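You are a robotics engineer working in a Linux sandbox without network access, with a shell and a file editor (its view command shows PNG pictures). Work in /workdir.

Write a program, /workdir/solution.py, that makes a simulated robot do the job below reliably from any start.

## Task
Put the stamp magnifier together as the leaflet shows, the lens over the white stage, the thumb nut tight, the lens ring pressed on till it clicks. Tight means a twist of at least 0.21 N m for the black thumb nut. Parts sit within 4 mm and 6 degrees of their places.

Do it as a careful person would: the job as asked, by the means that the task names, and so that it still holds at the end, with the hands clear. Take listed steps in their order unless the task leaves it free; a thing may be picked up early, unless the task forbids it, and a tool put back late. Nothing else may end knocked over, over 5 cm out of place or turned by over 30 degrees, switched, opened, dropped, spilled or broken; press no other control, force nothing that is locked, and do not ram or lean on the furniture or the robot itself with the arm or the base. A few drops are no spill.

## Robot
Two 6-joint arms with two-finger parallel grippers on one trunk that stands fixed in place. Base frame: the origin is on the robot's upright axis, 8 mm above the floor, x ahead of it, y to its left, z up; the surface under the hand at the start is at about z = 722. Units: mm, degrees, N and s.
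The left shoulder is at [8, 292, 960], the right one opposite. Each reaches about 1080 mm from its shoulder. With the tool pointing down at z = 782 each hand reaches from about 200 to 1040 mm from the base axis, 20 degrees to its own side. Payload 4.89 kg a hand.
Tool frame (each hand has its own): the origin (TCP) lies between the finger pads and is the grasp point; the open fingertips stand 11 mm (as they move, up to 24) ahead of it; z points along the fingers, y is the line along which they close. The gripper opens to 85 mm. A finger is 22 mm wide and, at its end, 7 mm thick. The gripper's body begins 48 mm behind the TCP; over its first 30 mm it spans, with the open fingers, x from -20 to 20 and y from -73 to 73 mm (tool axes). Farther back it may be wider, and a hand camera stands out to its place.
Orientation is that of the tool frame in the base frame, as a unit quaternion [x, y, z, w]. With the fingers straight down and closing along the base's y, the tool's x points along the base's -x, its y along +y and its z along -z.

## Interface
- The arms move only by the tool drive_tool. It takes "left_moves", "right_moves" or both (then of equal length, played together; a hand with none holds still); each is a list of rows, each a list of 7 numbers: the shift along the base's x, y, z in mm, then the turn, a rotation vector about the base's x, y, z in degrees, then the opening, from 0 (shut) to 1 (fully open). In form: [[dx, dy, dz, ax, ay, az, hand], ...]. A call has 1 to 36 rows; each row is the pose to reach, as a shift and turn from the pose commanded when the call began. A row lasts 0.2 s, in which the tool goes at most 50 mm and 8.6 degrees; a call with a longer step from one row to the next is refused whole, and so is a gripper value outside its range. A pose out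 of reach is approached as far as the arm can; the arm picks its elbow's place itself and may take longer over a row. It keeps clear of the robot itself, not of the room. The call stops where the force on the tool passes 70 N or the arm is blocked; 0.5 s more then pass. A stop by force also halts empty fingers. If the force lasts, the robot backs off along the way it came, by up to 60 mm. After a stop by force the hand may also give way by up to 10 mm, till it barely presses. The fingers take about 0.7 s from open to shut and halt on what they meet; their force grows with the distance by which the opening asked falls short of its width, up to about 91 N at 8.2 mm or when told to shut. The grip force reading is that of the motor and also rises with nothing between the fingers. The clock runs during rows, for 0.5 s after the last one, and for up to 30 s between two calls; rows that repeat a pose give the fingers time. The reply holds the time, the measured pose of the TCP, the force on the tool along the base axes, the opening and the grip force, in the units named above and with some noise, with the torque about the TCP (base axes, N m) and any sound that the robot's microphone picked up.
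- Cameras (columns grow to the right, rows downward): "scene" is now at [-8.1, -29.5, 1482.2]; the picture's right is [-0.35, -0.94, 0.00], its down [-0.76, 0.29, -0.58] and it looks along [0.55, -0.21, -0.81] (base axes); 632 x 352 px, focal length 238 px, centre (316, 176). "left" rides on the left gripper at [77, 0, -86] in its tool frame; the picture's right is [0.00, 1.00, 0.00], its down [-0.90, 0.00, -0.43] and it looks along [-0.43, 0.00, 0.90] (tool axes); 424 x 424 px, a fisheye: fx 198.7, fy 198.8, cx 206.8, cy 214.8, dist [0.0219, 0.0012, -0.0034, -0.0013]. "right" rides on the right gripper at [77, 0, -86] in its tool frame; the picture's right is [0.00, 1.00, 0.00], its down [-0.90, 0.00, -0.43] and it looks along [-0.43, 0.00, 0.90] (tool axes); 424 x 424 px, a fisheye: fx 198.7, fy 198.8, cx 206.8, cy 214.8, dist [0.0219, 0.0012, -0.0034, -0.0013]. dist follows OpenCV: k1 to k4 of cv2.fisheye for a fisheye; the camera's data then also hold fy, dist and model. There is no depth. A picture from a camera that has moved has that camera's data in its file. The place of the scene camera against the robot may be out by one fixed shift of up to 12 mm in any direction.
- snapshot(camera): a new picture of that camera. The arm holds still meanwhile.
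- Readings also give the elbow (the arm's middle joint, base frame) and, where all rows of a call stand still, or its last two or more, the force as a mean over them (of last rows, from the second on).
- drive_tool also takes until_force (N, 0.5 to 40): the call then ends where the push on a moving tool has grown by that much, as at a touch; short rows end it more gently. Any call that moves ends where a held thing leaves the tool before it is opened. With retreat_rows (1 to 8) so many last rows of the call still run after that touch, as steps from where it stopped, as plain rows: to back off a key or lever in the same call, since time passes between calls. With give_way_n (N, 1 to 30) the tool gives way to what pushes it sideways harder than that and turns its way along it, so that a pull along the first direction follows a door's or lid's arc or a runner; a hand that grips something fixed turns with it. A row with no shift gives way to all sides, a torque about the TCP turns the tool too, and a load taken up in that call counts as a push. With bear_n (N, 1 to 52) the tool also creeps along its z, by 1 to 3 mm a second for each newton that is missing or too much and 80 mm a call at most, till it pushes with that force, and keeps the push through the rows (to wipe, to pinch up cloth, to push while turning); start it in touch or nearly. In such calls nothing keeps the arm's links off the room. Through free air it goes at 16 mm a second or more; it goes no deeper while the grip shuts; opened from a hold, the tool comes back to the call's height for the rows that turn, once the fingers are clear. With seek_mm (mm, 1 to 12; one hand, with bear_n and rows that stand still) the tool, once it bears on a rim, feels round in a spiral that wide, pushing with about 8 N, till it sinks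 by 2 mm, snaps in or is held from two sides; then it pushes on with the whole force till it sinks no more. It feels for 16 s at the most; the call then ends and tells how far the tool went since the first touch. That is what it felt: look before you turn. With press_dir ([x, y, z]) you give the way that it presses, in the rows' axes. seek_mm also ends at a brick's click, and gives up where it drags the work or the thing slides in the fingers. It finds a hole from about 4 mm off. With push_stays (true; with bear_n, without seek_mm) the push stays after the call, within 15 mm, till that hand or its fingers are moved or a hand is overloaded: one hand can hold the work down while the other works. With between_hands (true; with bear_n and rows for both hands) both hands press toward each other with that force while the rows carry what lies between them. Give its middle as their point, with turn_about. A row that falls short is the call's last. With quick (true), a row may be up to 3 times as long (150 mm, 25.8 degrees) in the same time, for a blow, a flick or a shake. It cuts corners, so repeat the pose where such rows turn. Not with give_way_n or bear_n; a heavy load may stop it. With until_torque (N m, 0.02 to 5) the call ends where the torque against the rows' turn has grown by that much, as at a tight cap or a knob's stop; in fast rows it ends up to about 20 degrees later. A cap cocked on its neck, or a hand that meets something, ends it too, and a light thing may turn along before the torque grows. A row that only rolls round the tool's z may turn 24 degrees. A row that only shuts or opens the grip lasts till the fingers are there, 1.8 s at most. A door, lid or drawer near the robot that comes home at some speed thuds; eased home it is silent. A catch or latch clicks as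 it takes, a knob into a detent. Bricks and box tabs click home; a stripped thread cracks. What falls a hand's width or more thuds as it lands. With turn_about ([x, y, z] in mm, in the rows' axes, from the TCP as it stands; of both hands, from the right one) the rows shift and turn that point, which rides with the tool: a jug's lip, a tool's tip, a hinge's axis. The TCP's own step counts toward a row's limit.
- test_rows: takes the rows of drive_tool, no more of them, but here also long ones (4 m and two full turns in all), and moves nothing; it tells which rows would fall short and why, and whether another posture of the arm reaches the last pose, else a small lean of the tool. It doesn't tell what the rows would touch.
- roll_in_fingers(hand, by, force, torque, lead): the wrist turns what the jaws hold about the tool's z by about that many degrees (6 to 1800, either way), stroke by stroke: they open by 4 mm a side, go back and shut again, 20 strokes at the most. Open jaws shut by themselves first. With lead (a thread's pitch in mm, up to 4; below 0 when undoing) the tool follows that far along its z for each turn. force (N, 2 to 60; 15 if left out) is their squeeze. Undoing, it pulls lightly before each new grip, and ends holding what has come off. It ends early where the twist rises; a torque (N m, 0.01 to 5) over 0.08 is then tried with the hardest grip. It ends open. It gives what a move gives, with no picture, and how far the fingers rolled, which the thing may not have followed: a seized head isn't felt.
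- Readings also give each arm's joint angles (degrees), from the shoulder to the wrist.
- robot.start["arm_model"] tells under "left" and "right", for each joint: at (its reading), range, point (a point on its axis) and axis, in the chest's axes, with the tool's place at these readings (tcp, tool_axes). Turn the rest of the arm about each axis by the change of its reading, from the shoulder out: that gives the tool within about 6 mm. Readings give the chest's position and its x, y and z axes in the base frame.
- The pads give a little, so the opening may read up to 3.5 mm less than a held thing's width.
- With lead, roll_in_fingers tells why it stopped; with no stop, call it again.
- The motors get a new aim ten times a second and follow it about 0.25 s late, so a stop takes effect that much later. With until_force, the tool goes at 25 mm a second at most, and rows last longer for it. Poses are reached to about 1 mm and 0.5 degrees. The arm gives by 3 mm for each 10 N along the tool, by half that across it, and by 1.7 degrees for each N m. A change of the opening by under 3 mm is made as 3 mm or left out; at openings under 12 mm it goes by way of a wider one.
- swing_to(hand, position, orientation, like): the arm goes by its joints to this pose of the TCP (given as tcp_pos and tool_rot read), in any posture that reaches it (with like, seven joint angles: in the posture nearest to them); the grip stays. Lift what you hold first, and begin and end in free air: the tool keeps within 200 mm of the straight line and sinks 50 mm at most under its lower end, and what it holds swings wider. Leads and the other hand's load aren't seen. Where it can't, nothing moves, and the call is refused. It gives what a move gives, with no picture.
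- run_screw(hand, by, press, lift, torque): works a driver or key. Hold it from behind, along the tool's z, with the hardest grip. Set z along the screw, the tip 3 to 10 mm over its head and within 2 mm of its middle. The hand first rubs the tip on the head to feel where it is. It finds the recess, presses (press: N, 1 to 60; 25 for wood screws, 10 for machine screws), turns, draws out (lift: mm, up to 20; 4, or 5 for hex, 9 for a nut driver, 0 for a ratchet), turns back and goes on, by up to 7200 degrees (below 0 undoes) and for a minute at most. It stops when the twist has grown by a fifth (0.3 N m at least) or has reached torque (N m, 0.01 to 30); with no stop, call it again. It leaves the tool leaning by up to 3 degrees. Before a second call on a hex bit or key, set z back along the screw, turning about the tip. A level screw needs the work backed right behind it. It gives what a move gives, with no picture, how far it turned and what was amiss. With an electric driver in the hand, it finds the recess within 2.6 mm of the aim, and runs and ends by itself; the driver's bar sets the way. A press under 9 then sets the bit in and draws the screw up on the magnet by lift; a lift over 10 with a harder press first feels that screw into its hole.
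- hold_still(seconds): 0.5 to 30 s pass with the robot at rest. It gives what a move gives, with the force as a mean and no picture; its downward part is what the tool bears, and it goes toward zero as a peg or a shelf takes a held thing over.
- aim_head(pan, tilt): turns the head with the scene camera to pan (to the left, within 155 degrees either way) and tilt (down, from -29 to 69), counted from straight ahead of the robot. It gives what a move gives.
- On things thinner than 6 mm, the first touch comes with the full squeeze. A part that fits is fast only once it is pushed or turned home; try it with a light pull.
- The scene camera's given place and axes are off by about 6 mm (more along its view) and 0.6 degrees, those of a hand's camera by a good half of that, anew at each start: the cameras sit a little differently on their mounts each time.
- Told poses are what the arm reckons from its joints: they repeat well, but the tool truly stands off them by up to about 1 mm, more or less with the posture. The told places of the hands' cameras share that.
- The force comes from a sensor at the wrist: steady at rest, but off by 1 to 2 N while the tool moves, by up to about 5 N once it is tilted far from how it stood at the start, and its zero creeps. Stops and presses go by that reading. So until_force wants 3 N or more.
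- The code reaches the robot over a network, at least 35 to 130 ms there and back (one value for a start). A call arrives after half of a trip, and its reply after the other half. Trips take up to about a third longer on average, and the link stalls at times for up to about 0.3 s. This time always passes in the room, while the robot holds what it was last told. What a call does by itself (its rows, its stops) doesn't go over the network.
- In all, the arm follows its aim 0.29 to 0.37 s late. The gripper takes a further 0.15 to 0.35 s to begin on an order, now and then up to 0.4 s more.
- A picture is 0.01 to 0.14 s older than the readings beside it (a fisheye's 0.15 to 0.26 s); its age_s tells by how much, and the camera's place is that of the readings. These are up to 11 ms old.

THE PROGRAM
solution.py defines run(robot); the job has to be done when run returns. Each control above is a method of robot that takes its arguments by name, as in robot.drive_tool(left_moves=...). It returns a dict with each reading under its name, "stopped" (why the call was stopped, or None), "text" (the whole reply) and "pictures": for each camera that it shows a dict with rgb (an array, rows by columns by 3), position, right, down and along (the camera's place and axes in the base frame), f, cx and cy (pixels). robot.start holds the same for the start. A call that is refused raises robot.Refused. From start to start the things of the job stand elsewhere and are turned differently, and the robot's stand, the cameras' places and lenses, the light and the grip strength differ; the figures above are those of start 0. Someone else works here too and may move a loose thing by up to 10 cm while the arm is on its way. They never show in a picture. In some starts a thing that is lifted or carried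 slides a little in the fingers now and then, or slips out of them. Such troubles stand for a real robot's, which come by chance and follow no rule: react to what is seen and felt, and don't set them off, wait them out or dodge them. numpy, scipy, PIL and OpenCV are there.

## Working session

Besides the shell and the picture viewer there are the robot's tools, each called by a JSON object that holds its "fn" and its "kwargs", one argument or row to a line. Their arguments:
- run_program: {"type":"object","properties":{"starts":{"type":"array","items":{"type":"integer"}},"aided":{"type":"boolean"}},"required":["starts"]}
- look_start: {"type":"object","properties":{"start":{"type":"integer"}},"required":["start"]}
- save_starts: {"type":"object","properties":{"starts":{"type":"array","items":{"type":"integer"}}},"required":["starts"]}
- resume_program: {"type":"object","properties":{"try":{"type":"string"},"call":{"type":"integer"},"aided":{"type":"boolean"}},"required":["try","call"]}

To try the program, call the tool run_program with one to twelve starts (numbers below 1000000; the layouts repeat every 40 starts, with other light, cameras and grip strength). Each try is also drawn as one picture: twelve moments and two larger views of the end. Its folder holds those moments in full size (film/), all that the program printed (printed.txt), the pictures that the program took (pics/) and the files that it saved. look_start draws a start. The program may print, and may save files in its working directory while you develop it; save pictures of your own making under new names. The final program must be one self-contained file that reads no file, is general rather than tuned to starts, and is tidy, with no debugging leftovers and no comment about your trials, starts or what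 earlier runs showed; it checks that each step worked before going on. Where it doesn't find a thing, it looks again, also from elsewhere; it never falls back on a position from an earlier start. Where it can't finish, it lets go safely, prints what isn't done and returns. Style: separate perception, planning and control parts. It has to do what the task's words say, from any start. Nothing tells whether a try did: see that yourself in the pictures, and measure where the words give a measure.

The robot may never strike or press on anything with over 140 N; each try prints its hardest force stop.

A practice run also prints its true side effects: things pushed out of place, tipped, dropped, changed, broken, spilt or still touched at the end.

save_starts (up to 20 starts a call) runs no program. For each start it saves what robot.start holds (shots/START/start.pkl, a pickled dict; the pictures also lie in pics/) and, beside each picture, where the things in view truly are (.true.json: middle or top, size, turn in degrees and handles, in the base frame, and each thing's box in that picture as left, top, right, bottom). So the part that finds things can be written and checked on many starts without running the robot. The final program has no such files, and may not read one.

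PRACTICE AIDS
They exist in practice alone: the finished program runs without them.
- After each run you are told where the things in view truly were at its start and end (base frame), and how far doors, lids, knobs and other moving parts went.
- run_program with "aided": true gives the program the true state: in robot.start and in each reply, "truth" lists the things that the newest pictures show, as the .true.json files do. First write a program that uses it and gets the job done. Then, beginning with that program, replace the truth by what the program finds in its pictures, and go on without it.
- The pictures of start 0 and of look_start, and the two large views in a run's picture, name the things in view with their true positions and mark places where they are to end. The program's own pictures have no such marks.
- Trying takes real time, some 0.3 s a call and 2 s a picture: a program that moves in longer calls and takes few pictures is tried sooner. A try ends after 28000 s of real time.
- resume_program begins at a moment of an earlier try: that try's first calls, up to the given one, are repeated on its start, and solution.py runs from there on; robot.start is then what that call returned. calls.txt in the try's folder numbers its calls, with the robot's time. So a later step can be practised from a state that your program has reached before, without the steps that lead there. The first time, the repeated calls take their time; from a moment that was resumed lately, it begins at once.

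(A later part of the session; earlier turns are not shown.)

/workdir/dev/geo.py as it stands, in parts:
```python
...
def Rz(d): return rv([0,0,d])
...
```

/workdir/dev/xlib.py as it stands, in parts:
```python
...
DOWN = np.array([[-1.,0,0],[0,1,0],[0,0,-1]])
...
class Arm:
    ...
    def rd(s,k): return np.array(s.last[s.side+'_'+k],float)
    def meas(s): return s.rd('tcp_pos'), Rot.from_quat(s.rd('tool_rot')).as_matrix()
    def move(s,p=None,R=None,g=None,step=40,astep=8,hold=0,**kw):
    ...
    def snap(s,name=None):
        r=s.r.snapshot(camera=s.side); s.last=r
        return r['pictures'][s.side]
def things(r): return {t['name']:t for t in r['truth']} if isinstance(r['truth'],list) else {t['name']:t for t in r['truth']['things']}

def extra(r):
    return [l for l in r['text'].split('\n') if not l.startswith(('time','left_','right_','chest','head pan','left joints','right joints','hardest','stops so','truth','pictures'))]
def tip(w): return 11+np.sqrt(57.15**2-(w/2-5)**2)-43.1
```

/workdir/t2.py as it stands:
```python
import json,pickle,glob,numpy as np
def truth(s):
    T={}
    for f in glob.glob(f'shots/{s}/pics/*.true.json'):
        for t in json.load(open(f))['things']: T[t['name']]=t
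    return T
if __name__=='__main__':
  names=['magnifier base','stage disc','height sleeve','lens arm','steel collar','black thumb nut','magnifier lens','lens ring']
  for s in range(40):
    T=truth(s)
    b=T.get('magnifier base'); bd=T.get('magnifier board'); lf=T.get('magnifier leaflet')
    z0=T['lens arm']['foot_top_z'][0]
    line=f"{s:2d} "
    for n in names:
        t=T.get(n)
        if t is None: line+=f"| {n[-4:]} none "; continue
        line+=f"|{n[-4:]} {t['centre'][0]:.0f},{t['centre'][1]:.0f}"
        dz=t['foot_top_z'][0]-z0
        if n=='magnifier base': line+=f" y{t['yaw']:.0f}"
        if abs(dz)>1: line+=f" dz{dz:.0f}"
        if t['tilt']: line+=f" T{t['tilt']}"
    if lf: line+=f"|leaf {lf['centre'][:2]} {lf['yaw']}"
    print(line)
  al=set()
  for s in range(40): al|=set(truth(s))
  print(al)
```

View /workdir/pics/a.png

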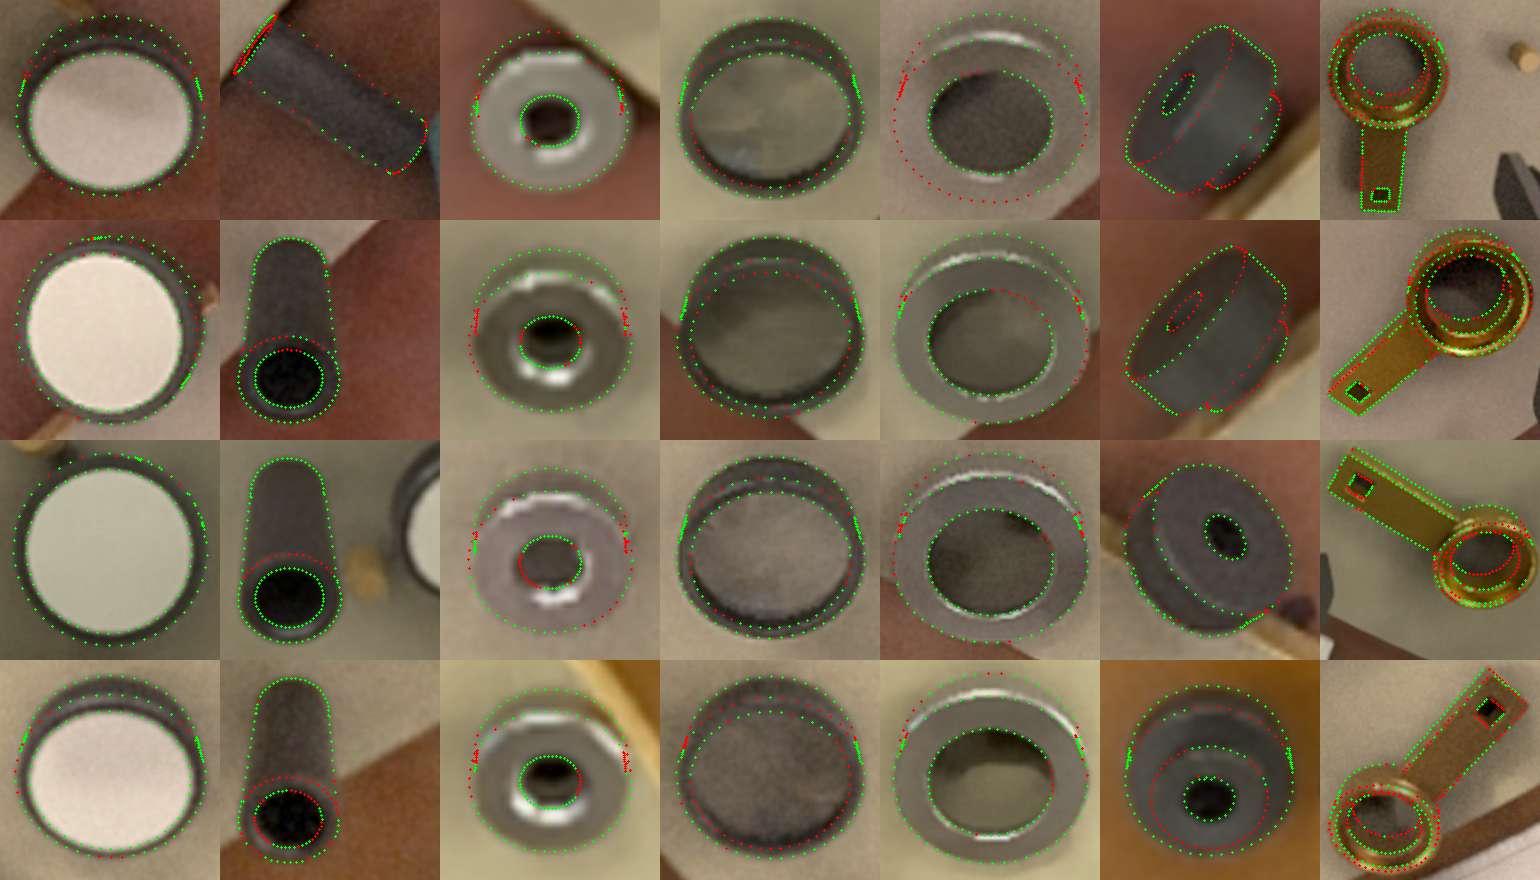

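```bash
cd /workdir
cat > dev/x5.py <<'E'
import builtins
LOG=open('log.txt','w')
def print(*a): builtins.print(*a,file=LOG,flush=True)
np.set_printoptions(precision=2,suppress=True)
def run(robot):
    T=things(robot.start)
    L=Arm(robot,'left'); R=Arm(robot,'right')
    z0=T['lens arm']['foot_top_z'][0]; b=T['magnifier base']; s=T['magnifier board']['size'][0]/620
    off={646:0,565:0,576:1.2,561:2.5}.get(int(b['centre'][0]),0)
    yaw=b['yaw']+90; c=np.array([*b['centre'][:2],z0]); Z=Rz(yaw)
    for a,sg in ((L,1),(R,-1)): a.move([a.p[0]-40,a.p[1],z0+190],DOWN); a.move(c+Z@[0,sg*330,190])
    def st(a,tag,ref): print(tag,a.rd('tcp_pos')-ref,'F',a.rd('force'),'T',a.rd('wrist_torque'),a.rd('opening'),a.rd('grip_force'),a.last['time'])
    prev=None
    for n,w,lift,u,zf,zin,yw in (('stage disc',48,7,32,13,19,-90),('height sleeve',21.4,40,-40,13,111,0),('lens arm',21.5,1,-13,73,111,-90),('steel collar',22,1.2,-40,87,111,0),('black thumb nut',28,4,-40,96,111,0),('magnifier lens',44,7.5,32,87,93,0),('lens ring',59,4,32,87,101,0)):
        w*=s; t=T[n]; p=np.array(t['centre']); a=L if (Z.T@(p-c))[1]>0 else R
        if prev is not None and prev is not a: prev.move(c+Z@[0,(1 if prev is L else -1)*330,190])
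        prev=a
        a.move([p[0],p[1],z0+170],DOWN,(w+14)/85); a.move([p[0],p[1],z0+110]); a.snap(); t=things(a.last).get(n,t); p=np.array(t['centre']); G=DOWN; print('=====',t)
        if n=='lens arm': G=Rz(t['yaw'])@DOWN; p=p+Rz(t['yaw'])@[(45-29.5)*s,0,0]
        g=np.array([p[0],p[1],t['foot_top_z'][0]+tip(w)+lift])
        a.move(g+[0,0,40],G); a.move(g,step=15); a.move(g=(w-(9 if n in('lens arm','lens ring') else 6))/85,hold=1); st(a,'grip',g)
        a.move(g+[0,0,15],step=8,hold=2); st(a,'lift',g)
        tgt=c+Z@[off,u*s,zf*s+tip(w)+lift]; hi=tgt[2]+(111-zf)*s+25
        a.move([g[0],g[1],hi]); a.move([tgt[0],tgt[1],hi],Z@DOWN); a.move(R=Z@Rz(yw)@DOWN,astep=20)
        a.move(tgt+[0,0,(zin-zf)*s+6],step=25,hold=2); st(a,'above',tgt); a.snap()
        r=a.move(tgt+[0,0,-3],step=2.5 if n!='height sleeve' else 4,until_force=5); st(a,'down',tgt)
        for k in range(2):
            if a.rd('tcp_pos')[2]-tgt[2]>2 and (n!='black thumb nut' or (off>1 and k==0)) and (n!='lens ring' or a.rd('tcp_pos')[2]-tgt[2]>5):
                r=a.move(hold=2,bear_n=8,seek_mm=4); st(a,'seek',tgt)
                if a.rd('tcp_pos')[2]-tgt[2]>2 and n!='black thumb nut': r=a.move(tgt*[0,0,1]+a.p*[1,1,0]+[0,0,-3],step=3,until_force=5); st(a,'down',tgt)
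        a.snap()
        if n=='black thumb nut':
            for k in range(5):
                r=a.last=robot.roll_in_fingers(hand=a.side,by=720 if k==0 else 1800,force=20,torque=0.32,lead=1.25); print(r['stopped'],extra(r)); st(a,'roll',tgt); print(a.rd('joint angles'))
                a.p,a.R=a.meas(); a.g=a.rd('opening')/85; a.snap(); print(things(a.last).get(n))
                if a.p[2]-tgt[2]<1: break
        if n=='lens ring':
            r=a.move(hold=8,bear_n=45); st(a,'press',tgt)
        a.move(g=(w+12)/85,hold=1); st(a,'open',tgt); a.move(a.p+[0,0,45],step=15,hold=1); a.snap(); t=things(a.last).get(n); print(t, t and Z.T@(np.array(t['centre'])-c)/s)
        a.move([a.p[0],a.p[1],z0+190])
E
cat dev/xlib.py dev/x5.py > solution.py
```

```text
(no output)
```

{"fn": "run_program", "kwargs": {
  "starts": [2,26,31,32],
  "aided": true
}}

```text
start 2: the program ran to its end; ended at 369 s after 143 calls; force stops 0; side effects: none; picture: runs/009_start2/film.png
truly, at the start (base frame, mm): stage disc middle [821.0, 137.0, 753.0], turned -177.0 degrees; height sleeve middle [620.0, 199.0, 775.0], turned -25.0 degrees; lens arm middle [772.0, -1.0, 756.0], turned -124.0 degrees; steel collar middle [609.0, -226.0, 750.0], turned 165.0 degrees; magnifier lens middle [724.0, -292.0, 753.0], turned -170.0 degrees; black thumb nut middle [579.0, -327.0, 753.0], turned -141.0 degrees; lens ring middle [759.0, -161.0, 754.0], turned 90.0 degrees; postage printer print key middle [873.0, -483.0, 862.0], slid to -0.0 (shut 0.0, open 3.0); postage printer middle [885.0, -486.0, 794.0], turned -100.0 degrees; picture postcard middle [1053.0, -383.0, 1041.0], turned -100.0 degrees; library seal press lever middle [754.0, 492.0, 865.0], turned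 to -0.0 degrees (shut 0.0, open 26.0); numbering press knob middle [574.0, -644.0, 807.0], turned to -0.0 degrees (shut 0.0, open 18.0); picture postcard middle [1037.0, -472.0, 1176.0], turned -100.0 degrees; magnifier base middle [646.0, -72.0, 800.0], turned -100.0 degrees; picture postcard middle [1066.0, -304.0, 1176.0], turned -100.0 degrees; magnifier board middle [689.0, -80.0, 746.0], turned -100.0 degrees
truly, at the end (base frame, mm): stage disc middle [651.0, -41.0, 767.0], turned 83.0 degrees; height sleeve middle [639.0, -111.0, 789.0], turned -36.0 degrees; lens arm middle [647.0, -70.0, 828.0], turned -100.0 degrees; steel collar middle [638.0, -111.0, 835.0], turned 155.0 degrees; magnifier lens middle [652.0, -41.0, 838.0], turned -180.0 degrees; black thumb nut middle [639.0, -111.0, 847.0], turned -133.0 degrees; lens ring middle [652.0, -41.0, 840.0], turned 80.0 degrees; magnifier base middle [646.0, -72.0, 800.0], turned -100.0 degrees; magnifier board middle [690.0, -80.0, 746.0], turned -100.0 degrees; library seal press lever middle [754.0, 492.0, 865.0], turned to -0.0 degrees (shut 0.0, open 26.0); library seal press seal die middle [781.0, 488.0, 791.0], slid to -0.0 (shut 0.0, open 16.0); library seal press middle [781.0, 488.0, 782.0], turned -100.0 degrees; magnifier leaflet middle [963.0, -143.0, 865.0], turned -100.0 degrees; sleeve heat sealer bar middle [1020.0, 212.0, 828.0], turned to -0.0 degrees (shut 0.0, open 24.0); sleeve heat sealer middle [1009.0, 213.0, 770.0], turned -100.0 degrees; coin counting bank zero key middle [998.0, 505.0, 812.0], slid to -0.0 (shut 0.0, open 3.0)
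truly, parts that move: postage printer print key slides from 0 (shut) to 3 (open) mm: -0 at the start, -0 to -0 on the way, -0 at the end; library seal press lever turns from 0 (shut) to 26 (open) degrees: -0 at the start, -0 to -0 on the way, -0 at the end; numbering press knob turns from 0 (shut) to 18 (open) degrees: -0 at the start, -0 to -0 on the way, -0 at the end; library seal press seal die slides from 0 (shut) to 16 (open) mm: -0 at the start, -0 to -0 on the way, -0 at the end; sleeve heat sealer bar turns from 0 (shut) to 24 (open) degrees: -0 at the start, -0 to -0 on the way, -0 at the end; desk right top drawer slides from 0 (shut) to 360 (open) mm: 0 at the start, 0 to 0 on the way, 0 at the end; coin counting bank zero key slides from 0 (shut) to 3 (open) mm: -0 at the start, -0 to -0 on the way, -0 at the end

start 26: the program ran to its end; ended at 201 s after 134 calls; force stops 0; side effects: none; picture: runs/009_start26/film.png
truly, at the start (base frame, mm): stage disc middle [608.0, 370.0, 751.0], turned 93.0 degrees; height sleeve middle [560.0, 255.0, 773.0], turned 61.0 degrees; lens arm middle [677.0, 241.0, 753.0], turned 50.0 degrees; steel collar middle [534.0, -85.0, 748.0], turned 34.0 degrees; magnifier lens middle [681.0, -12.0, 751.0], turned -176.0 degrees; black thumb nut middle [513.0, -144.0, 751.0], turned -168.0 degrees; lens ring middle [687.0, -154.0, 752.0], turned 35.0 degrees; sleeve heat sealer bar middle [874.0, 438.0, 826.0], turned to -0.0 degrees (shut 0.0, open 24.0); library seal press lever middle [557.0, 659.0, 863.0], turned to -0.0 degrees (shut 0.0, open 26.0); sleeve heat sealer middle [863.0, 437.0, 768.0], turned -88.0 degrees; magnifier base middle [565.0, 84.0, 798.0], turned -88.0 degrees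; library seal press seal die middle [584.0, 660.0, 789.0], slid to -0.0 (shut 0.0, open 16.0); magnifier board middle [609.0, 85.0, 744.0], turned -88.0 degrees; picture postcard middle [1007.0, 521.0, 1039.0], turned -88.0 degrees; library seal press middle [584.0, 660.0, 780.0], turned -88.0 degrees; coin counting bank zero key middle [794.0, 720.0, 810.0], slid to -0.0 (shut 0.0, open 3.0)
truly, at the end (base frame, mm): stage disc middle [564.0, 114.0, 765.0], turned 5.0 degrees; height sleeve middle [566.0, 45.0, 787.0], turned 63.0 degrees; lens arm middle [565.0, 87.0, 824.0], turned -89.0 degrees; steel collar middle [566.0, 45.0, 833.0], turned 37.0 degrees; magnifier lens middle [563.0, 117.0, 834.0], turned -177.0 degrees; black thumb nut middle [590.0, -167.0, 751.0], turned -170.0 degrees; lens ring middle [564.0, 116.0, 836.0], turned 36.0 degrees; magnifier base middle [565.0, 84.0, 798.0], turned -89.0 degrees; magnifier board middle [609.0, 85.0, 744.0], turned -88.0 degrees; library seal press lever middle [557.0, 659.0, 863.0], turned to -0.0 degrees (shut 0.0, open 26.0); library seal press seal die middle [584.0, 660.0, 789.0], slid to -0.0 (shut 0.0, open 16.0); library seal press middle [584.0, 660.0, 780.0], turned -88.0 degrees; magnifier leaflet middle [869.0, 32.0, 863.0], turned -93.0 degrees; sleeve heat sealer bar middle [874.0, 438.0, 826.0], turned to -0.0 degrees (shut 0.0, open 24.0); sleeve heat sealer middle [863.0, 437.0, 768.0], turned -88.0 degrees; coin counting bank zero key middle [794.0, 720.0, 810.0], slid to -0.0 (shut 0.0, open 3.0)
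truly, parts that move: sleeve heat sealer bar turns from 0 (shut) to 24 (open) degrees: -0 at the start, -0 to -0 on the way, -0 at the end; library seal press lever turns from 0 (shut) to 26 (open) degrees: -0 at the start, -0 to -0 on the way, -0 at the end; library seal press seal die slides from 0 (shut) to 16 (open) mm: -0 at the start, -0 to -0 on the way, -0 at the end; coin counting bank zero key slides from 0 (shut) to 3 (open) mm: -0 at the start, -0 to -0 on the way, -0 at the end; postage printer print key slides from 0 (shut) to 3 (open) mm: -0 at the start, -0 to -0 on the way, -0 at the end; numbering press knob turns from 0 (shut) to 18 (open) degrees: -0 at the start, -0 to -0 on the way, -0 at the end; desk right top drawer slides from 0 (shut) to 360 (open) mm: 57.2 at the start, 57.2 to 57.2 on the way, 57.2 at the end

start 31: the program ran to its end; ended at 406 s after 144 calls; force stops 0; side effects: none; picture: runs/009_start31/film.png
truly, at the start (base frame, mm): stage disc middle [630.0, 457.0, 742.0], turned -31.0 degrees; height sleeve middle [473.0, 298.0, 765.0], turned 99.0 degrees; lens arm middle [658.0, 301.0, 745.0], turned 106.0 degrees; steel collar middle [682.0, -85.0, 739.0], turned 73.0 degrees; magnifier lens middle [721.0, 64.0, 742.0], turned 91.0 degrees; black thumb nut middle [556.0, -32.0, 742.0], turned 112.0 degrees; lens ring middle [745.0, -26.0, 743.0], turned -74.0 degrees; sleeve heat sealer bar middle [812.0, 598.0, 817.0], turned to -0.0 degrees (shut 0.0, open 24.0); library seal press lever middle [459.0, 754.0, 854.0], turned to -0.0 degrees (shut 0.0, open 26.0); sleeve heat sealer middle [801.0, 595.0, 759.0], turned -77.0 degrees; library seal press seal die middle [485.0, 760.0, 780.0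], slid to -0.0 (shut 0.0, open 16.0); picture postcard middle [927.0, 706.0, 1030.0], turned -77.0 degrees; magnifier base middle [576.0, 191.0, 790.0], turned -77.0 degrees; sleeve heat sealer plug middle [975.0, 532.0, 851.0], turned -77.0 degrees; magnifier board middle [620.0, 201.0, 735.0], turned -77.0 degrees; library seal press middle [485.0, 760.0, 771.0], turned -77.0 degrees
truly, at the end (base frame, mm): stage disc middle [570.0, 222.0, 756.0], turned -108.0 degrees; height sleeve middle [586.0, 152.0, 779.0], turned 112.0 degrees; lens arm middle [577.0, 194.0, 818.0], turned -78.0 degrees; steel collar middle [585.0, 152.0, 825.0], turned 87.0 degrees; magnifier lens middle [658.0, 38.0, 742.0], turned 93.0 degrees; black thumb nut middle [585.0, 152.0, 837.0], turned 132.0 degrees; lens ring middle [571.0, 223.0, 829.0], turned -64.0 degrees; magnifier base middle [577.0, 191.0, 790.0], turned -77.0 degrees; magnifier board middle [620.0, 201.0, 735.0], turned -77.0 degrees; library seal press seal die middle [485.0, 760.0, 780.0], slid to -0.0 (shut 0.0, open 16.0); magnifier leaflet middle [872.0, 218.0, 854.0], turned -78.0 degrees; library seal press middle [485.0, 760.0, 771.0], turned -77.0 degrees; sleeve heat sealer bar middle [812.0, 598.0, 817.0], turned to -0.0 degrees (shut 0.0, open 24.0); sleeve heat sealer middle [801.0, 595.0, 759.0], turned -77.0 degrees; coin counting bank zero key middle [679.0, 860.0, 801.0], slid to -0.0 (shut 0.0, open 3.0)
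truly, parts that move: sleeve heat sealer bar turns from 0 (shut) to 24 (open) degrees: -0 at the start, -0 to -0 on the way, -0 at the end; library seal press lever turns from 0 (shut) to 26 (open) degrees: -0 at the start, -0 to -0 on the way, -0 at the end; library seal press seal die slides from 0 (shut) to 16 (open) mm: -0 at the start, -0 to -0 on the way, -0 at the end; coin counting bank zero key slides from 0 (shut) to 3 (open) mm: -0 at the start, -0 to -0 on the way, -0 at the end; numbering press knob turns from 0 (shut) to 18 (open) degrees: -0 at the start, -0 to -0 on the way, -0 at the end; desk right top drawer slides from 0 (shut) to 360 (open) mm: 0 at the start, 0 to 0 on the way, 0 at the end; postage printer print key slides from 0 (shut) to 3 (open) mm: -0 at the start, -0 to -0 on the way, -0 at the end

start 32: the program ran to its end; ended at 416 s after 148 calls; force stops 0; side effects: none; picture: runs/009_start32/film.png
truly, at the start (base frame, mm): stage disc middle [491.0, 196.0, 746.0], turned -82.0 degrees; height sleeve middle [570.0, 243.0, 767.0], turned 44.0 degrees; lens arm middle [659.0, 152.0, 749.0], turned -102.0 degrees; steel collar middle [509.0, -203.0, 744.0], turned -112.0 degrees; magnifier lens middle [663.0, -89.0, 746.0], turned 14.0 degrees; black thumb nut middle [513.0, -287.0, 746.0], turned -81.0 degrees; lens ring middle [644.0, -260.0, 747.0], turned -132.0 degrees; sleeve heat sealer bar middle [864.0, 320.0, 823.0], turned to -0.0 degrees (shut 0.0, open 24.0); magnifier base middle [561.0, -36.0, 791.0], turned -88.0 degrees; magnifier board middle [603.0, -35.0, 740.0], turned -88.0 degrees; library seal press lever middle [545.0, 539.0, 859.0], turned to -0.0 degrees (shut 0.0, open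 26.0); sleeve heat sealer middle [853.0, 320.0, 765.0], turned -88.0 degrees; postage printer print key middle [867.0, -390.0, 857.0], slid to -0.0 (shut 0.0, open 3.0); library seal press seal die middle [573.0, 540.0, 785.0], slid to -0.0 (shut 0.0, open 16.0); magnifier leaflet middle [863.0, -52.0, 859.0], turned -90.0 degrees; library seal press middle [573.0, 540.0, 777.0], turned -88.0 degrees
truly, at the end (base frame, mm): 
truly, parts that move: sleeve heat sealer bar turns from 0 (shut) to 24 (open) degrees: -0 at the start, -0 to -0 on the way, -0 at the end; library seal press lever turns from 0 (shut) to 26 (open) degrees: -0 at the start, -0 to -0 on the way, -0 at the end; postage printer print key slides from 0 (shut) to 3 (open) mm: -0 at the start, -0 to -0 on the way, -0 at the end; library seal press seal die slides from 0 (shut) to 16 (open) mm: -0 at the start, -0 to -0 on the way, -0 at the end; coin counting bank zero key slides from 0 (shut) to 3 (open) mm: -0 at the start, -0 to -0 on the way, -0 at the end; numbering press knob turns from 0 (shut) to 18 (open) degrees: -0 at the start, -0 to -0 on the way, -0 at the end; desk right top drawer slides from 0 (shut) to 360 (open) mm: 0 at the start, 0 to 0 on the way, 0 at the end
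```

```bash
cd /workdir; ls runs/009_start2; cat runs/009_start2/log.txt
```

```text
calls.txt
film
film.png
log.txt
pics
printed.txt
solution.py
===== {'name': 'stage disc', 'centre': [821.0, 137.0, 753.0], 'size': [47.0, 47.0, 15.0], 'yaw': -177.0, 'tilt': 0, 'foot_top_z': [746.0, 760.0]}
grip [-0.2   0.1  -0.32] F [-0.1  0.   0.7] T [ 0.   -0.03  0.02] 47.2 17.8 12.9
lift [-0.3   0.   14.88] F [ 0.1  0.  -0.3] T [0.   0.02 0.  ] 47.2 17.8 14.4
above [ 0.12  0.04 12.17] F [-0.3  0.1 -0.2] T [-0.02 -0.06  0.  ] 47.2 17.7 21.5
   >> left ["stopped in row 6 (left hand): the force on the tool changed by as much as was asked; the commanded pose now lies on the row's line, as far along as the tool got"]
down [0.42 0.74 2.37] F [-0.8  0.6  0.6] T [-0.02 -0.07 -0.01] 47.2 17.3 23.5
   >> left ['the left tool went since the first touch: [-1.2, 1.0, -1.9]', 'stopped in row 3 (left hand): it sank and bears again, or is held from two sides; the commanded pose is now the measured one']
seek [-0.58  1.64  0.47] F [ 0.5 -0.3 -0.2] T [ 0.   -0.02  0.  ] 47.2 18.0 29.7
open [-0.58  1.64  0.47] F [-0.5  0.1 -0.4] T [-0.01 -0.06  0.  ] 60.0 0.1 31.4
{'name': 'stage disc', 'centre': [651.0, -41.0, 767.0], 'size': [47.0, 47.0, 15.0], 'yaw': 83.0, 'tilt': 0, 'foot_top_z': [759.0, 774.0]} [-0.47 31.86 21.31]
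===== {'name': 'height sleeve', 'centre': [620.0, 199.0, 775.0], 'size': [22.0, 22.0, 59.0], 'yaw': -25.0, 'tilt': 0, 'foot_top_z': [746.0, 805.0]}
grip [-0.7   0.    0.12] F [0.  0.2 0.1] T [-0.03 -0.03  0.01] 21.6 21.9 43.0
lift [-0.2   0.   15.22] F [-0.4  0.1 -0.8] T [-0.02 -0.05  0.01] 21.6 22.3 44.4
above [ -0.35   0.22 102.71] F [-0.2 -0.1 -0.4] T [ 0.03 -0.02  0.01] 21.6 21.5 50.3
   >> left ["stopped in row 27 (left hand): the force on the tool changed by as much as was asked; the commanded pose now lies on the row's line, as far along as the tool got"]
down [-0.05 -0.18  1.01] F [-0.4  0.4  0.4] T [ 0.   -0.03  0.01] 21.6 21.8 56.6
open [-0.15 -0.18  1.01] F [-0.3  0.1 -0.2] T [ 0.02 -0.04  0.  ] 32.8 0.1 58.1
{'name': 'height sleeve', 'centre': [639.0, -111.0, 789.0], 'size': [22.0, 22.0, 59.0], 'yaw': -35.0, 'tilt': 0, 'foot_top_z': [759.0, 818.0]} [ -0.12 -40.21  43.63]
===== {'name': 'lens arm', 'centre': [772.0, -1.0, 756.0], 'size': [109.0, 51.0, 20.0], 'yaw': -124.0, 'tilt': 0, 'foot_top_z': [746.0, 765.0]}
grip [0.34 0.16 0.02] F [-0.8 -0.4  0.1] T [ 0.05 -0.06  0.  ] 21.6 31.5 70.4
lift [ 0.04  0.06 15.32] F [-0.2  0.1 -2.9] T [-0.06  0.01 -0.02] 21.6 31.7 71.9
above [-0.38  0.02 43.18] F [ 0.5  0.4 -2.9] T [-0.11  0.09 -0.02] 21.6 31.3 79.8
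   >> left ["stopped in row 19 (left hand): the force on the tool changed by as much as was asked; the commanded pose now lies on the row's line, as far along as the tool got"]
down [ 0.22 -0.18  0.98] F [-0.1  0.3 -1.8] T [-0.09  0.02  0.  ] 21.6 31.1 84.5
open [ 0.12 -0.28  0.98] F [-0.1  0.1  0.4] T [-0.02  0.01  0.  ] 33.2 0.1 86.2
{'name': 'lens arm', 'centre': [646.0, -70.0, 827.0], 'size': [109.0, 51.0, 20.0], 'yaw': -100.0, 'tilt': 2, 'foot_top_z': [815.0, 839.0]} [-0.35  2.   82.19]
===== {'name': 'steel collar', 'centre': [609.0, -226.0, 750.0], 'size': [22.0, 22.0, 9.0], 'yaw': 165.0, 'tilt': 0, 'foot_top_z': [746.0, 755.0]}
grip [ 0.1   0.4  -0.05] F [ 0.6  0.2 -0.7] T [-0.02  0.07  0.01] 20.8 18.7 98.0
lift [ 0.    0.3  14.55] F [ 0.3 -0.2 -1. ] T [ 0.02  0.04 -0.02] 20.8 18.7 99.5
above [ 0.05  0.22 29.91] F [ 0.5  0.  -1.2] T [-0.02  0.09  0.02] 20.8 18.8 105.9
   >> right ["stopped in row 14 (right hand): the force on the tool changed by as much as was asked; the commanded pose now lies on the row's line, as far along as the tool got"]
down [ 0.55  0.22 -0.89] F [0.4 0.  0.1] T [-0.05  0.08  0.  ] 20.8 18.5 109.7
open [ 0.55  0.22 -0.79] F [ 0.6  0.  -0.4] T [0.   0.09 0.01] 33.2 0.0 111.3
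{'name': 'steel collar', 'centre': [639.0, -111.0, 835.0], 'size': [22.0, 22.0, 9.0], 'yaw': 155.0, 'tilt': 2, 'foot_top_z': [830.0, 840.0]} [ -0.12 -40.21  90.31]
===== {'name': 'black thumb nut', 'centre': [579.0, -327.0, 753.0], 'size': [28.0, 28.0, 15.0], 'yaw': -141.0, 'tilt': 0, 'foot_top_z': [746.0, 760.0]}
grip [-0.4  -0.3   0.63] F [ 0.6  0.3 -0.8] T [-0.07  0.08  0.  ] 27.2 18.4 120.6
lift [-0.3  -0.3  15.13] F [ 0.3 -0.2 -1. ] T [0.02 0.05 0.  ] 27.2 18.3 122.0
above [-0.65 -0.28 20.62] F [ 0.4  0.3 -1.3] T [-0.06  0.06  0.01] 27.2 17.9 129.0
   >> right ["stopped in row 8 (right hand): the force on the tool changed by as much as was asked; the commanded pose now lies on the row's line, as far along as the tool got"]
down [-0.45 -0.28  6.62] F [ 0.8  0.5 -1.1] T [-0.11  0.05 -0.01] 27.2 18.3 131.2
None ['fingers rolled: 720.0', 'strokes: 6']
roll [-0.45 -0.38  5.12] F [ 0.6 -0.3 -1.1] T [0.03 0.09 0.  ] 40.8 0.1 184.3
[ 16.2  29.9   0.   92.8 122.8  89.8  26.4]
{'name': 'black thumb nut', 'centre': [639.0, -111.0, 851.0], 'size': [28.0, 28.0, 15.0], 'yaw': -146.0, 'tilt': 0, 'foot_top_z': [844.0, 859.0]}
None ['fingers rolled: 1020.0', 'strokes: 7']
roll [-0.25 -0.28  2.02] F [ 0.5 -0.2 -0.6] T [ 0.02  0.09 -0.03] 40.8 0.1 248.7
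[ 16.3  29.9   0.   93.7 124.6  90.  146.6]
{'name': 'black thumb nut', 'centre': [639.0, -111.0, 848.0], 'size': [28.0, 28.0, 15.0], 'yaw': -85.0, 'tilt': 0, 'foot_top_z': [841.0, 855.0]}
the twist at the wrist rose to the torque asked for ['fingers rolled: 384.0', 'strokes: 5', 'stopped: the twist at the wrist rose to the torque asked for']
roll [-0.75 -0.48  1.22] F [ 0.3  0.4 -0.9] T [-0.06  0.06 -0.01] 40.8 0.1 295.1
[ 16.3  29.9   0.   93.8 124.7  90.   12.8]
{'name': 'black thumb nut', 'centre': [639.0, -111.0, 847.0], 'size': [28.0, 28.0, 15.0], 'yaw': -132.0, 'tilt': 0, 'foot_top_z': [839.0, 854.0]}
the twist at the wrist rose to the torque asked for ['fingers rolled: 0.0', 'strokes: 2', 'stopped: the twist at the wrist rose to the torque asked for']
roll [-0.75 -0.38  1.32] F [ 0.3 -0.2 -1.5] T [ 0.03  0.05 -0.02] 40.8 0.2 307.6
[ 16.3  29.9   0.   93.8 124.7  90.1  15.4]
{'name': 'black thumb nut', 'centre': [639.0, -111.0, 847.0], 'size': [28.0, 28.0, 15.0], 'yaw': -133.0, 'tilt': 0, 'foot_top_z': [839.0, 854.0]}
the twist at the wrist rose to the torque asked for ['fingers rolled: 0.0', 'strokes: 2', 'stopped: the twist at the wrist rose to the torque asked for']
roll [-0.75 -0.38  1.42] F [ 0.3  0.1 -0.9] T [-0.02  0.06 -0.01] 40.8 0.0 320.0
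[ 16.4  29.9   0.   93.8 124.6  90.2  17.4]
{'name': 'black thumb nut', 'centre': [639.0, -111.0, 847.0], 'size': [28.0, 28.0, 15.0], 'yaw': -133.0, 'tilt': 0, 'foot_top_z': [839.0, 854.0]}
open [-0.75 -0.38  1.42] F [ 0.5  0.3 -1. ] T [-0.05  0.08 -0.02] 40.8 0.1 321.2
{'name': 'black thumb nut', 'centre': [639.0, -111.0, 847.0], 'size': [28.0, 28.0, 15.0], 'yaw': -133.0, 'tilt': 0, 'foot_top_z': [839.0, 854.0]} [ -0.12 -40.21 102.49]
===== {'name': 'magnifier lens', 'centre': [724.0, -293.0, 753.0], 'size': [43.0, 43.0, 14.0], 'yaw': -170.0, 'tilt': 0, 'foot_top_z': [746.0, 759.0]}
grip [ 0.1  -0.2   0.04] F [ 0.3 -0.1 -0.5] T [0.   0.07 0.01] 42.4 18.1 331.0
lift [ 0.1  -0.3  15.64] F [ 0.4  0.  -1.2] T [-0.02  0.07 -0.03] 42.4 18.0 332.5
above [ 0.12 -0.06 12.4 ] F [ 0.2 -0.1 -1. ] T [0.   0.04 0.  ] 42.4 18.3 338.2
   >> right ["stopped in row 6 (right hand): the force on the tool changed by as much as was asked; the commanded pose now lies on the row's line, as far along as the tool got"]
down [ 0.12 -0.16  0.3 ] F [ 0.4 -0.1  0.2] T [-0.01  0.07  0.01] 42.4 17.3 340.2
open [ 0.12 -0.16  0.3 ] F [ 0.2  0.2 -0.5] T [-0.04  0.04  0.01] 55.6 0.1 341.8
{'name': 'magnifier lens', 'centre': [651.0, -41.0, 838.0], 'size': [43.0, 43.0, 14.0], 'yaw': -179.0, 'tilt': 1, 'foot_top_z': [831.0, 846.0]} [-0.47 31.86 93.36]
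===== {'name': 'lens ring', 'centre': [759.0, -161.0, 754.0], 'size': [58.0, 58.0, 17.0], 'yaw': 90.0, 'tilt': 0, 'foot_top_z': [746.0, 762.0]}
grip [ 0.   -0.2  -0.43] F [ 0.8 -0.3 -0.7] T [0.03 0.12 0.  ] 58.0 36.5 351.5
lift [ 0.2  -0.1  14.57] F [ 0.7 -0.1 -1.6] T [ 0.01  0.11 -0.04] 58.0 36.1 353.0
above [-0.28  0.24 19.23] F [ 1.1  0.1 -1. ] T [-0.02  0.16  0.  ] 58.0 36.5 358.3
   >> right ["stopped in row 10 (right hand): the force on the tool changed by as much as was asked; the commanded pose now lies on the row's line, as far along as the tool got"]
down [-0.18  0.14  0.23] F [ 0.   0.1 -0.6] T [-0.07  0.05 -0.01] 58.0 35.9 361.3
press [ 1.02  0.24 -7.77] F [-4.8 -2.3 44. ] T [-1.18  0.52 -0.14] 58.0 36.3 363.8
open [ 1.92  0.04 -6.97] F [ 0.2 -0.2 -1.1] T [0.02 0.04 0.  ] 70.0 0.0 366.7
{'name': 'lens ring', 'centre': [652.0, -41.0, 840.0], 'size': [58.0, 58.0, 17.0], 'yaw': 80.0, 'tilt': 1, 'foot_top_z': [831.0, 849.0]} [ 0.53 32.04 95.38]
```

```bash
cd /workdir; for s in 26 31 32; do echo "#### $s"; grep -v -e '^lift' -e '^above' -e '^open' -e 'changed by as much' -e '^\[' runs/009_start$s/log.txt | sed -e "s/'size.*'yaw'/yaw/; s/'foot_top_z'//; s/the commanded pose.*//; s/{'name': //; s/'centre'://" | grep -v "^=====" | cut -c1-150; done; grep -il click runs/009*/log.txt
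```

```text
#### 26
grip [-0.5  -0.3   0.09] F [0.  0.  0.2] T [ 0.01  0.03 -0.01] 46.8 15.2 12.5
down [0.39 0.34 1.12] F [-0.2  0.1  0.5] T [0.02 0.01 0.  ] 46.8 15.0 23.5
'stage disc',  [564.0, 115.0, 765.0], yaw: 5.0, 'tilt': 0, : [757.0, 772.0]} [ 0.08 31.84 21.56]
grip [-0.2  -0.2   0.21] F [-0.5  0.2  0.2] T [-0.01 -0.06 -0.02] 21.1 20.8 36.0
down [-0.76 -0.56  1.04] F [0.  0.  0.8] T [-0.02  0.02  0.01] 21.1 21.1 49.3
'height sleeve',  [566.0, 45.0, 787.0], yaw: 63.0, 'tilt': 0, : [757.0, 816.0]} [ -0.37 -40.04  44.14]
grip [0.29 0.13 0.21] F [0.3 0.2 0.9] T [0.07 0.06 0.  ] 21.6 25.8 61.9
down [ 0.06 -0.04  1.1 ] F [-0.2  0.2 -1.6] T [-0.09 -0.01 -0.01] 21.6 26.0 74.8
'lens arm',  [565.0, 87.0, 824.0], yaw: -88.0, 'tilt': 2, : [812.0, 836.0]} [ 0.11  3.08 82.12]
grip [-0.1  -0.6   0.24] F [0.4 0.4 0.3] T [-0.05  0.09  0.03] 21.1 16.0 89.8
down [-0.16  0.24 -0.32] F [-0.3 -0.2  5.2] T [-0.09  0.07  0.03] 21.1 15.6 99.8
'steel collar',  [566.0, 45.0, 832.0], yaw: 37.0, 'tilt': 2, : [827.0, 837.0]} [ -0.37 -40.04  90.33]
grip [0.1  0.1  0.41] F [0.1 0.5 1. ] T [-0.07  0.02  0.03] 21.6 0.0 111.3
down [-0.06  0.24 -2.32] F [0.3 0.2 0.3] T [-0.03  0.05  0.03] 21.6 0.1 120.9
it turns too hard, or the strokes slip, at about 0.20 N m ['fingers rolled: 125.0', 'strokes: 4', 'stopped: it turns too hard, or the strokes slip, at
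roll [-0.46  0.34 -2.22] F [ 0.   0.4 -0.1] T [-0.06 -0.01  0.01] 13.9 0.1 149.3
'black thumb nut',  [590.0, -167.0, 751.0], yaw: -170.0, 'tilt': 0, : [744.0, 758.0]}
'black thumb nut',  [590.0, -167.0, 751.0], yaw: -170.0, 'tilt': 0, : [744.0, 758.0]} [  16.65 -258.39    7.19]
grip [ 0.   -0.3   0.16] F [0.5 0.5 0.7] T [-0.07  0.08  0.02] 42.7 16.0 160.8
down [ 0.09  0.14 -1.09] F [ 0.3 -0.2  4.7] T [-0.07  0.14  0.02] 42.7 15.6 169.9
'magnifier lens',  [564.0, 116.0, 834.0], yaw: -175.0, 'tilt': 2, : [826.0, 841.0]} [ 0.12 32.86 92.38]
grip [-0.2  -0.6  -0.19] F [0.7 0.3 0.8] T [-0.06  0.09  0.01] 56.4 26.4 182.6
down [ 0.09  0.54 -1.04] F [-0.2  1.9  4.9] T [-0.12 -0.02  0.03] 56.4 26.4 193.0
press [  0.19   2.54 -10.84] F [-7.3  1.9 43.4] T [-1.16  0.27 -0.01] 57.1 26.6 195.6
'lens ring',  [564.0, 116.0, 836.0], yaw: 36.0, 'tilt': 3, : [826.0, 846.0]} [ 0.12 32.86 94.44]
#### 31
grip [0.1  0.1  0.67] F [-1.2  0.3  3.5] T [ 0.01 -0.08  0.01] 47.3 40.6 13.6
down [ 0.01 -0.15  1.72] F [-0.5  0.3  0.2] T [-0.04 -0.07  0.01] 47.3 40.3 24.9
'stage disc',  [570.0, 222.0, 756.0], yaw: -108.0, 'tilt': 0, : [749.0, 764.0]} [ 1.13 31.66 21.07]
grip [-0.6   0.   -0.07] F [ 0.2 -0.4  0. ] T [0.08 0.01 0.02] 21.6 65.2 38.1
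down [-0.74 -0.22  0.87] F [-0.7 -1.1  0. ] T [ 0.07 -0.08  0.03] 21.6 64.8 51.8
'height sleeve',  [586.0, 152.0, 779.0], yaw: 113.0, 'tilt': 0, : [749.0, 809.0]} [  0.97 -40.38  44.14]
grip [ 0.46 -0.05  0.24] F [-2.2  0.   2.4] T [-0.19 -0.11 -0.1 ] 21.9 60.7 65.8
down [ 0.52 -0.04 12.97] F [-0.1 -0.2 -2.9] T [-0.03 -0.03  0.  ] 21.9 60.2 78.9
   >> left ['the left tool went since the first touch: [-1.3, 0.3, -12.3]', 'stopped in row 3 (left hand): it sank and bears again, or is held from tw
seek [-0.78  0.76  0.57] F [-0.4 -0.7 -1.3] T [ 0.02 -0.03  0.01] 21.9 60.5 83.0
'lens arm',  [576.0, 194.0, 817.0], yaw: -77.0, 'tilt': 2, : [805.0, 829.0]} [ 0.68  2.93 82.27]
grip [-0.3   0.2  -0.24] F [0.  0.  0.3] T [ 0.03 -0.02  0.01] 21.2 50.3 96.9
down [-0.24 -0.02 -1.06] F [-0.5 -0.9  4.3] T [-0.01  0.04 -0.01] 21.2 50.5 108.0
'steel collar',  [586.0, 152.0, 825.0], yaw: 87.0, 'tilt': 2, : [820.0, 830.0]} [  0.97 -40.38  90.29]
grip [ 0.1  -0.2  -0.24] F [ 0.  -0.2 -0.1] T [0.03 0.   0.01] 27.5 50.5 120.3
down [-0.34 -0.42  7.37] F [-0.3 -0.2  0.8] T [-0.07  0.    0.01] 27.5 49.5 129.8
   >> right ['the right tool went since the first touch: [0.0, 0.1, 0.0]', 'stopped in row 3 (right hand): it sank and bears again, or is held from tw
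seek [-0.34 -0.32  7.37] F [-0.5 -0.3  0.3] T [-0.05 -0.02  0.02] 27.5 50.3 134.5
None ['fingers rolled: 720.0', 'strokes: 6']
roll [-1.14 -0.42  5.17] F [ 0.7  0.6 -0.2] T [-0.09  0.11  0.03] 40.8 0.1 188.3
'black thumb nut',  [586.0, 152.0, 843.0], yaw: 120.0, 'tilt': 0, : [836.0, 851.0]}
None ['fingers rolled: 1030.0', 'strokes: 7']
roll [-0.54 -0.62  3.07] F [0.  0.5 0.2] T [-0.07 -0.02  0.01] 40.8 0.1 258.1
'black thumb nut',  [585.0, 152.0, 840.0], yaw: 167.0, 'tilt': 0, : [832.0, 847.0]}
the twist at the wrist rose to the torque asked for ['fingers rolled: 743.0', 'strokes: 7', 'stopped: the twist at the wrist rose to the torque asked 
roll [-0.44 -0.72  1.27] F [ 0.1  0.3 -0.3] T [-0.05  0.03  0.  ] 40.8 0.0 328.5
'black thumb nut',  [585.0, 152.0, 837.0], yaw: 133.0, 'tilt': 0, : [830.0, 845.0]}
the twist at the wrist rose to the torque asked for ['fingers rolled: 0.0', 'strokes: 2', 'stopped: the twist at the wrist rose to the torque asked fo
roll [-0.44 -0.72  1.37] F [-0.2 -0.4 -1.2] T [ 0.04 -0.01  0.02] 40.8 0.1 341.2
'black thumb nut',  [585.0, 152.0, 837.0], yaw: 132.0, 'tilt': 0, : [830.0, 845.0]}
the twist at the wrist rose to the torque asked for ['fingers rolled: 0.0', 'strokes: 2', 'stopped: the twist at the wrist rose to the torque asked fo
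roll [-0.54 -0.72  1.57] F [ 0.2  0.4 -1.2] T [-0.07  0.02  0.01] 40.8 0.1 353.8
'black thumb nut',  [585.0, 152.0, 837.0], yaw: 131.0, 'tilt': 0, : [830.0, 845.0]}
'black thumb nut',  [585.0, 152.0, 837.0], yaw: 131.0, 'tilt': 0, : [830.0, 845.0]} [ -0.   -40.15 102.33]
grip [ 0.1   0.3  -0.29] F [0.4 0.2 0.2] T [-0.03  0.06 -0.01] 38.1 0.0 364.8
down [ 0.61  0.15 -1.4 ] F [0.5 1.2 2.5] T [-0.07 -0.02  0.01] 38.1 0.0 374.3
'magnifier lens',  [658.0, 38.0, 742.0], yaw: 93.0, 'tilt': 0, : [735.0, 749.0]} [  45.63 -168.07    7.02]
grip [-0.4   0.1  -0.38] F [ 0.2 -0.1  0.3] T [0.   0.01 0.  ] 58.5 65.8 387.1
down [0.01 0.25 0.  ] F [ 0.5 -0.2  1. ] T [-0.02  0.08  0.01] 58.5 65.7 397.9
   >> right ['heard: snap']
press [ 0.81  0.25 -6.8 ] F [-5.2 -7.8 42.2] T [-0.73  0.04  0.05] 58.0 63.4 400.5
'lens ring',  [571.0, 223.0, 829.0], yaw: -64.0, 'tilt': 1, : [820.0, 838.0]} [ 2.33 32.41 94.3 ]
#### 32
grip [-0.2  -0.1   0.31] F [ 0.  -0.5  0.2] T [ 0.08 -0.02  0.01] 44.1 35.2 12.9
down [-0.36  0.1   6.27] F [-0.4 -0.4  0.2] T [ 0.03  0.01 -0.01] 44.1 35.0 23.4
   >> left ['the left tool went since the first touch: [-2.0, 0.9, -4.8]']
seek [-3.16  0.8   0.57] F [-4.7 -7.1  8.8] T [-0.18  0.11 -0.04] 44.1 34.3 40.7
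'stage disc',  [559.0, -6.0, 759.0], yaw: -168.0, 'tilt': 0, : [753.0, 766.0]} [-1.03 32.46 20.52]
grip [ 0.6   2.7  -4.14] F [ 0.2 -0.6  0.2] T [0.09 0.03 0.  ] 19.5 52.4 54.0
down [ 0.81  2.92 85.53] F [ 0.1 -0.5  0.4] T [0.05 0.01 0.  ] 19.5 51.9 63.1
   >> left ['the left tool went since the first touch: [-2.5, -1.4, -23.3]', 'stopped in row 3 (left hand): it sank and bears again, or is held from t
seek [-1.89  1.42 62.23] F [-0.3 -0.4  1.2] T [0.1  0.02 0.  ] 19.5 51.3 69.4
down [-1.79  1.32 62.23] F [ 0.1 -0.7  1.3] T [0.07 0.01 0.  ] 19.5 52.1 70.5
   >> left ['the left tool went since the first touch: [-2.6, -1.5, -66.5]', 'stopped in row 3 (left hand): it sank and bears again, or is held from t
seek [-4.59 -0.18 -4.07] F [ 0.  -0.3  1.3] T [0.08 0.02 0.  ] 19.5 52.0 79.8
'height sleeve',  [559.0, -73.0, 780.0], yaw: 46.0, 'tilt': 0, : [753.0, 808.0]} [ -3.55 -39.87  43.21]
grip [ 0.48 -0.36 -0.44] F [ 0.3 -0.6  0.3] T [0.09 0.04 0.01] 10.5 0.0 94.3
down [ 0.08 -0.46 -3.12] F [ 0.1 -0.6 -0.1] T [0.05 0.01 0.  ] 10.5 0.1 108.2
'lens arm',  [630.0, 199.0, 749.0], yaw: -106.0, 'tilt': 0, : [740.0, 758.0]} [ 83.34 251.08   9.72]
grip [ 0.7   0.5  -0.11] F [0.1 0.1 0.7] T [0.   0.03 0.02] 19.9 46.1 122.4
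down [ 0.51  0.32 22.14] F [ 0.2 -0.1  0.7] T [0.03 0.02 0.01] 19.9 46.1 130.9
   >> right ['the right tool went since the first touch: [-3.9, -0.8, -23.0]', 'stopped in row 3 (right hand): it sank and bears again, or is held fro
seek [-3.39 -0.38 -0.86] F [ 0.2 -0.4  1.3] T [0.05 0.   0.  ] 19.9 46.6 137.5
'steel collar',  [560.0, -73.0, 823.0], yaw: -109.0, 'tilt': 0, : [819.0, 827.0]} [ -2.47 -39.9   89.65]
grip [ 0.2  -0.2   0.01] F [-0.2 -0.5  0.7] T [ 0.07 -0.02  0.01] 25.6 45.1 149.2
down [ 0.21  0.12 14.03] F [-0.1 -0.2  1. ] T [ 0.02 -0.03  0.  ] 25.6 45.0 158.1
   >> right ['the right tool went since the first touch: [-4.3, -0.4, -7.8]', 'stopped in row 3 (right hand): it sank and bears again, or is held from
seek [-3.99 -0.08  6.03] F [0.1 0.  1.4] T [ 0.03 -0.03  0.  ] 25.6 36.8 166.2
None ['fingers rolled: 720.0', 'strokes: 6']
roll [-3.79 -0.48  4.23] F [0. 0. 0.] T [0.   0.   0.01] 38.0 0.0 221.4
'black thumb nut',  [561.0, -73.0, 839.0], yaw: -74.0, 'tilt': 0, : [832.0, 846.0]}
None ['fingers rolled: 1030.0', 'strokes: 7']
roll [-4.19 -1.28  1.73] F [0.1 0.1 0.1] T [-0.01  0.03  0.  ] 38.0 0.1 290.1
'black thumb nut',  [561.0, -73.0, 836.0], yaw: -23.0, 'tilt': 0, : [829.0, 843.0]}
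the twist at the wrist rose to the torque asked for ['fingers rolled: 482.0', 'strokes: 5', 'stopped: the twist at the wrist rose to the torque asked 
roll [-3.69 -0.98  1.33] F [-0.4 -0.2  0.4] T [ 0.03 -0.06  0.  ] 38.0 0.0 339.5
'black thumb nut',  [561.0, -74.0, 834.0], yaw: -145.0, 'tilt': 0, : [827.0, 841.0]}
the twist at the wrist rose to the torque asked for ['fingers rolled: 0.0', 'strokes: 2', 'stopped: the twist at the wrist rose to the torque asked fo
roll [-3.99 -0.88  1.53] F [-0.1 -0.2  0. ] T [ 0.04 -0.01 -0.01] 38.0 0.0 352.3
'black thumb nut',  [560.0, -74.0, 834.0], yaw: -148.0, 'tilt': 0, : [827.0, 841.0]}
the twist at the wrist rose to the torque asked for ['fingers rolled: 0.0', 'strokes: 2', 'stopped: the twist at the wrist rose to the torque asked fo
roll [-4.09 -1.08  1.83] F [ 0.  -0.3  0.4] T [0.05 0.   0.  ] 38.0 0.2 365.7
'black thumb nut',  [560.0, -74.0, 834.0], yaw: -161.0, 'tilt': 0, : [827.0, 841.0]}
'black thumb nut',  [560.0, -74.0, 834.0], yaw: -161.0, 'tilt': 0, : [827.0, 841.0]} [ -2.51 -40.98 101.53]
grip [ 0.    0.1  -0.15] F [-0.3  0.1  0.7] T [-0.01 -0.03  0.01] 39.9 36.6 376.8
down [-0.46 -0.1  -3.49] F [-0.3 -0.3  0.5] T [ 0.05 -0.04  0.02] 39.9 35.3 385.9
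None None
grip [-0.4  -0.3   0.09] F [-0.2  0.   0.6] T [ 0.01 -0.03  0.  ] 54.4 58.8 398.2
down [-0.26  0.2  -2.86] F [-0.1 -0.3  0.2] T [ 0.05 -0.02  0.01] 54.4 58.8 408.4
press [  0.24   0.9  -52.16] F [-0.8  4.7  6.8] T [-0.59  0.   -0.07] 54.4 59.3 411.0
None None
```

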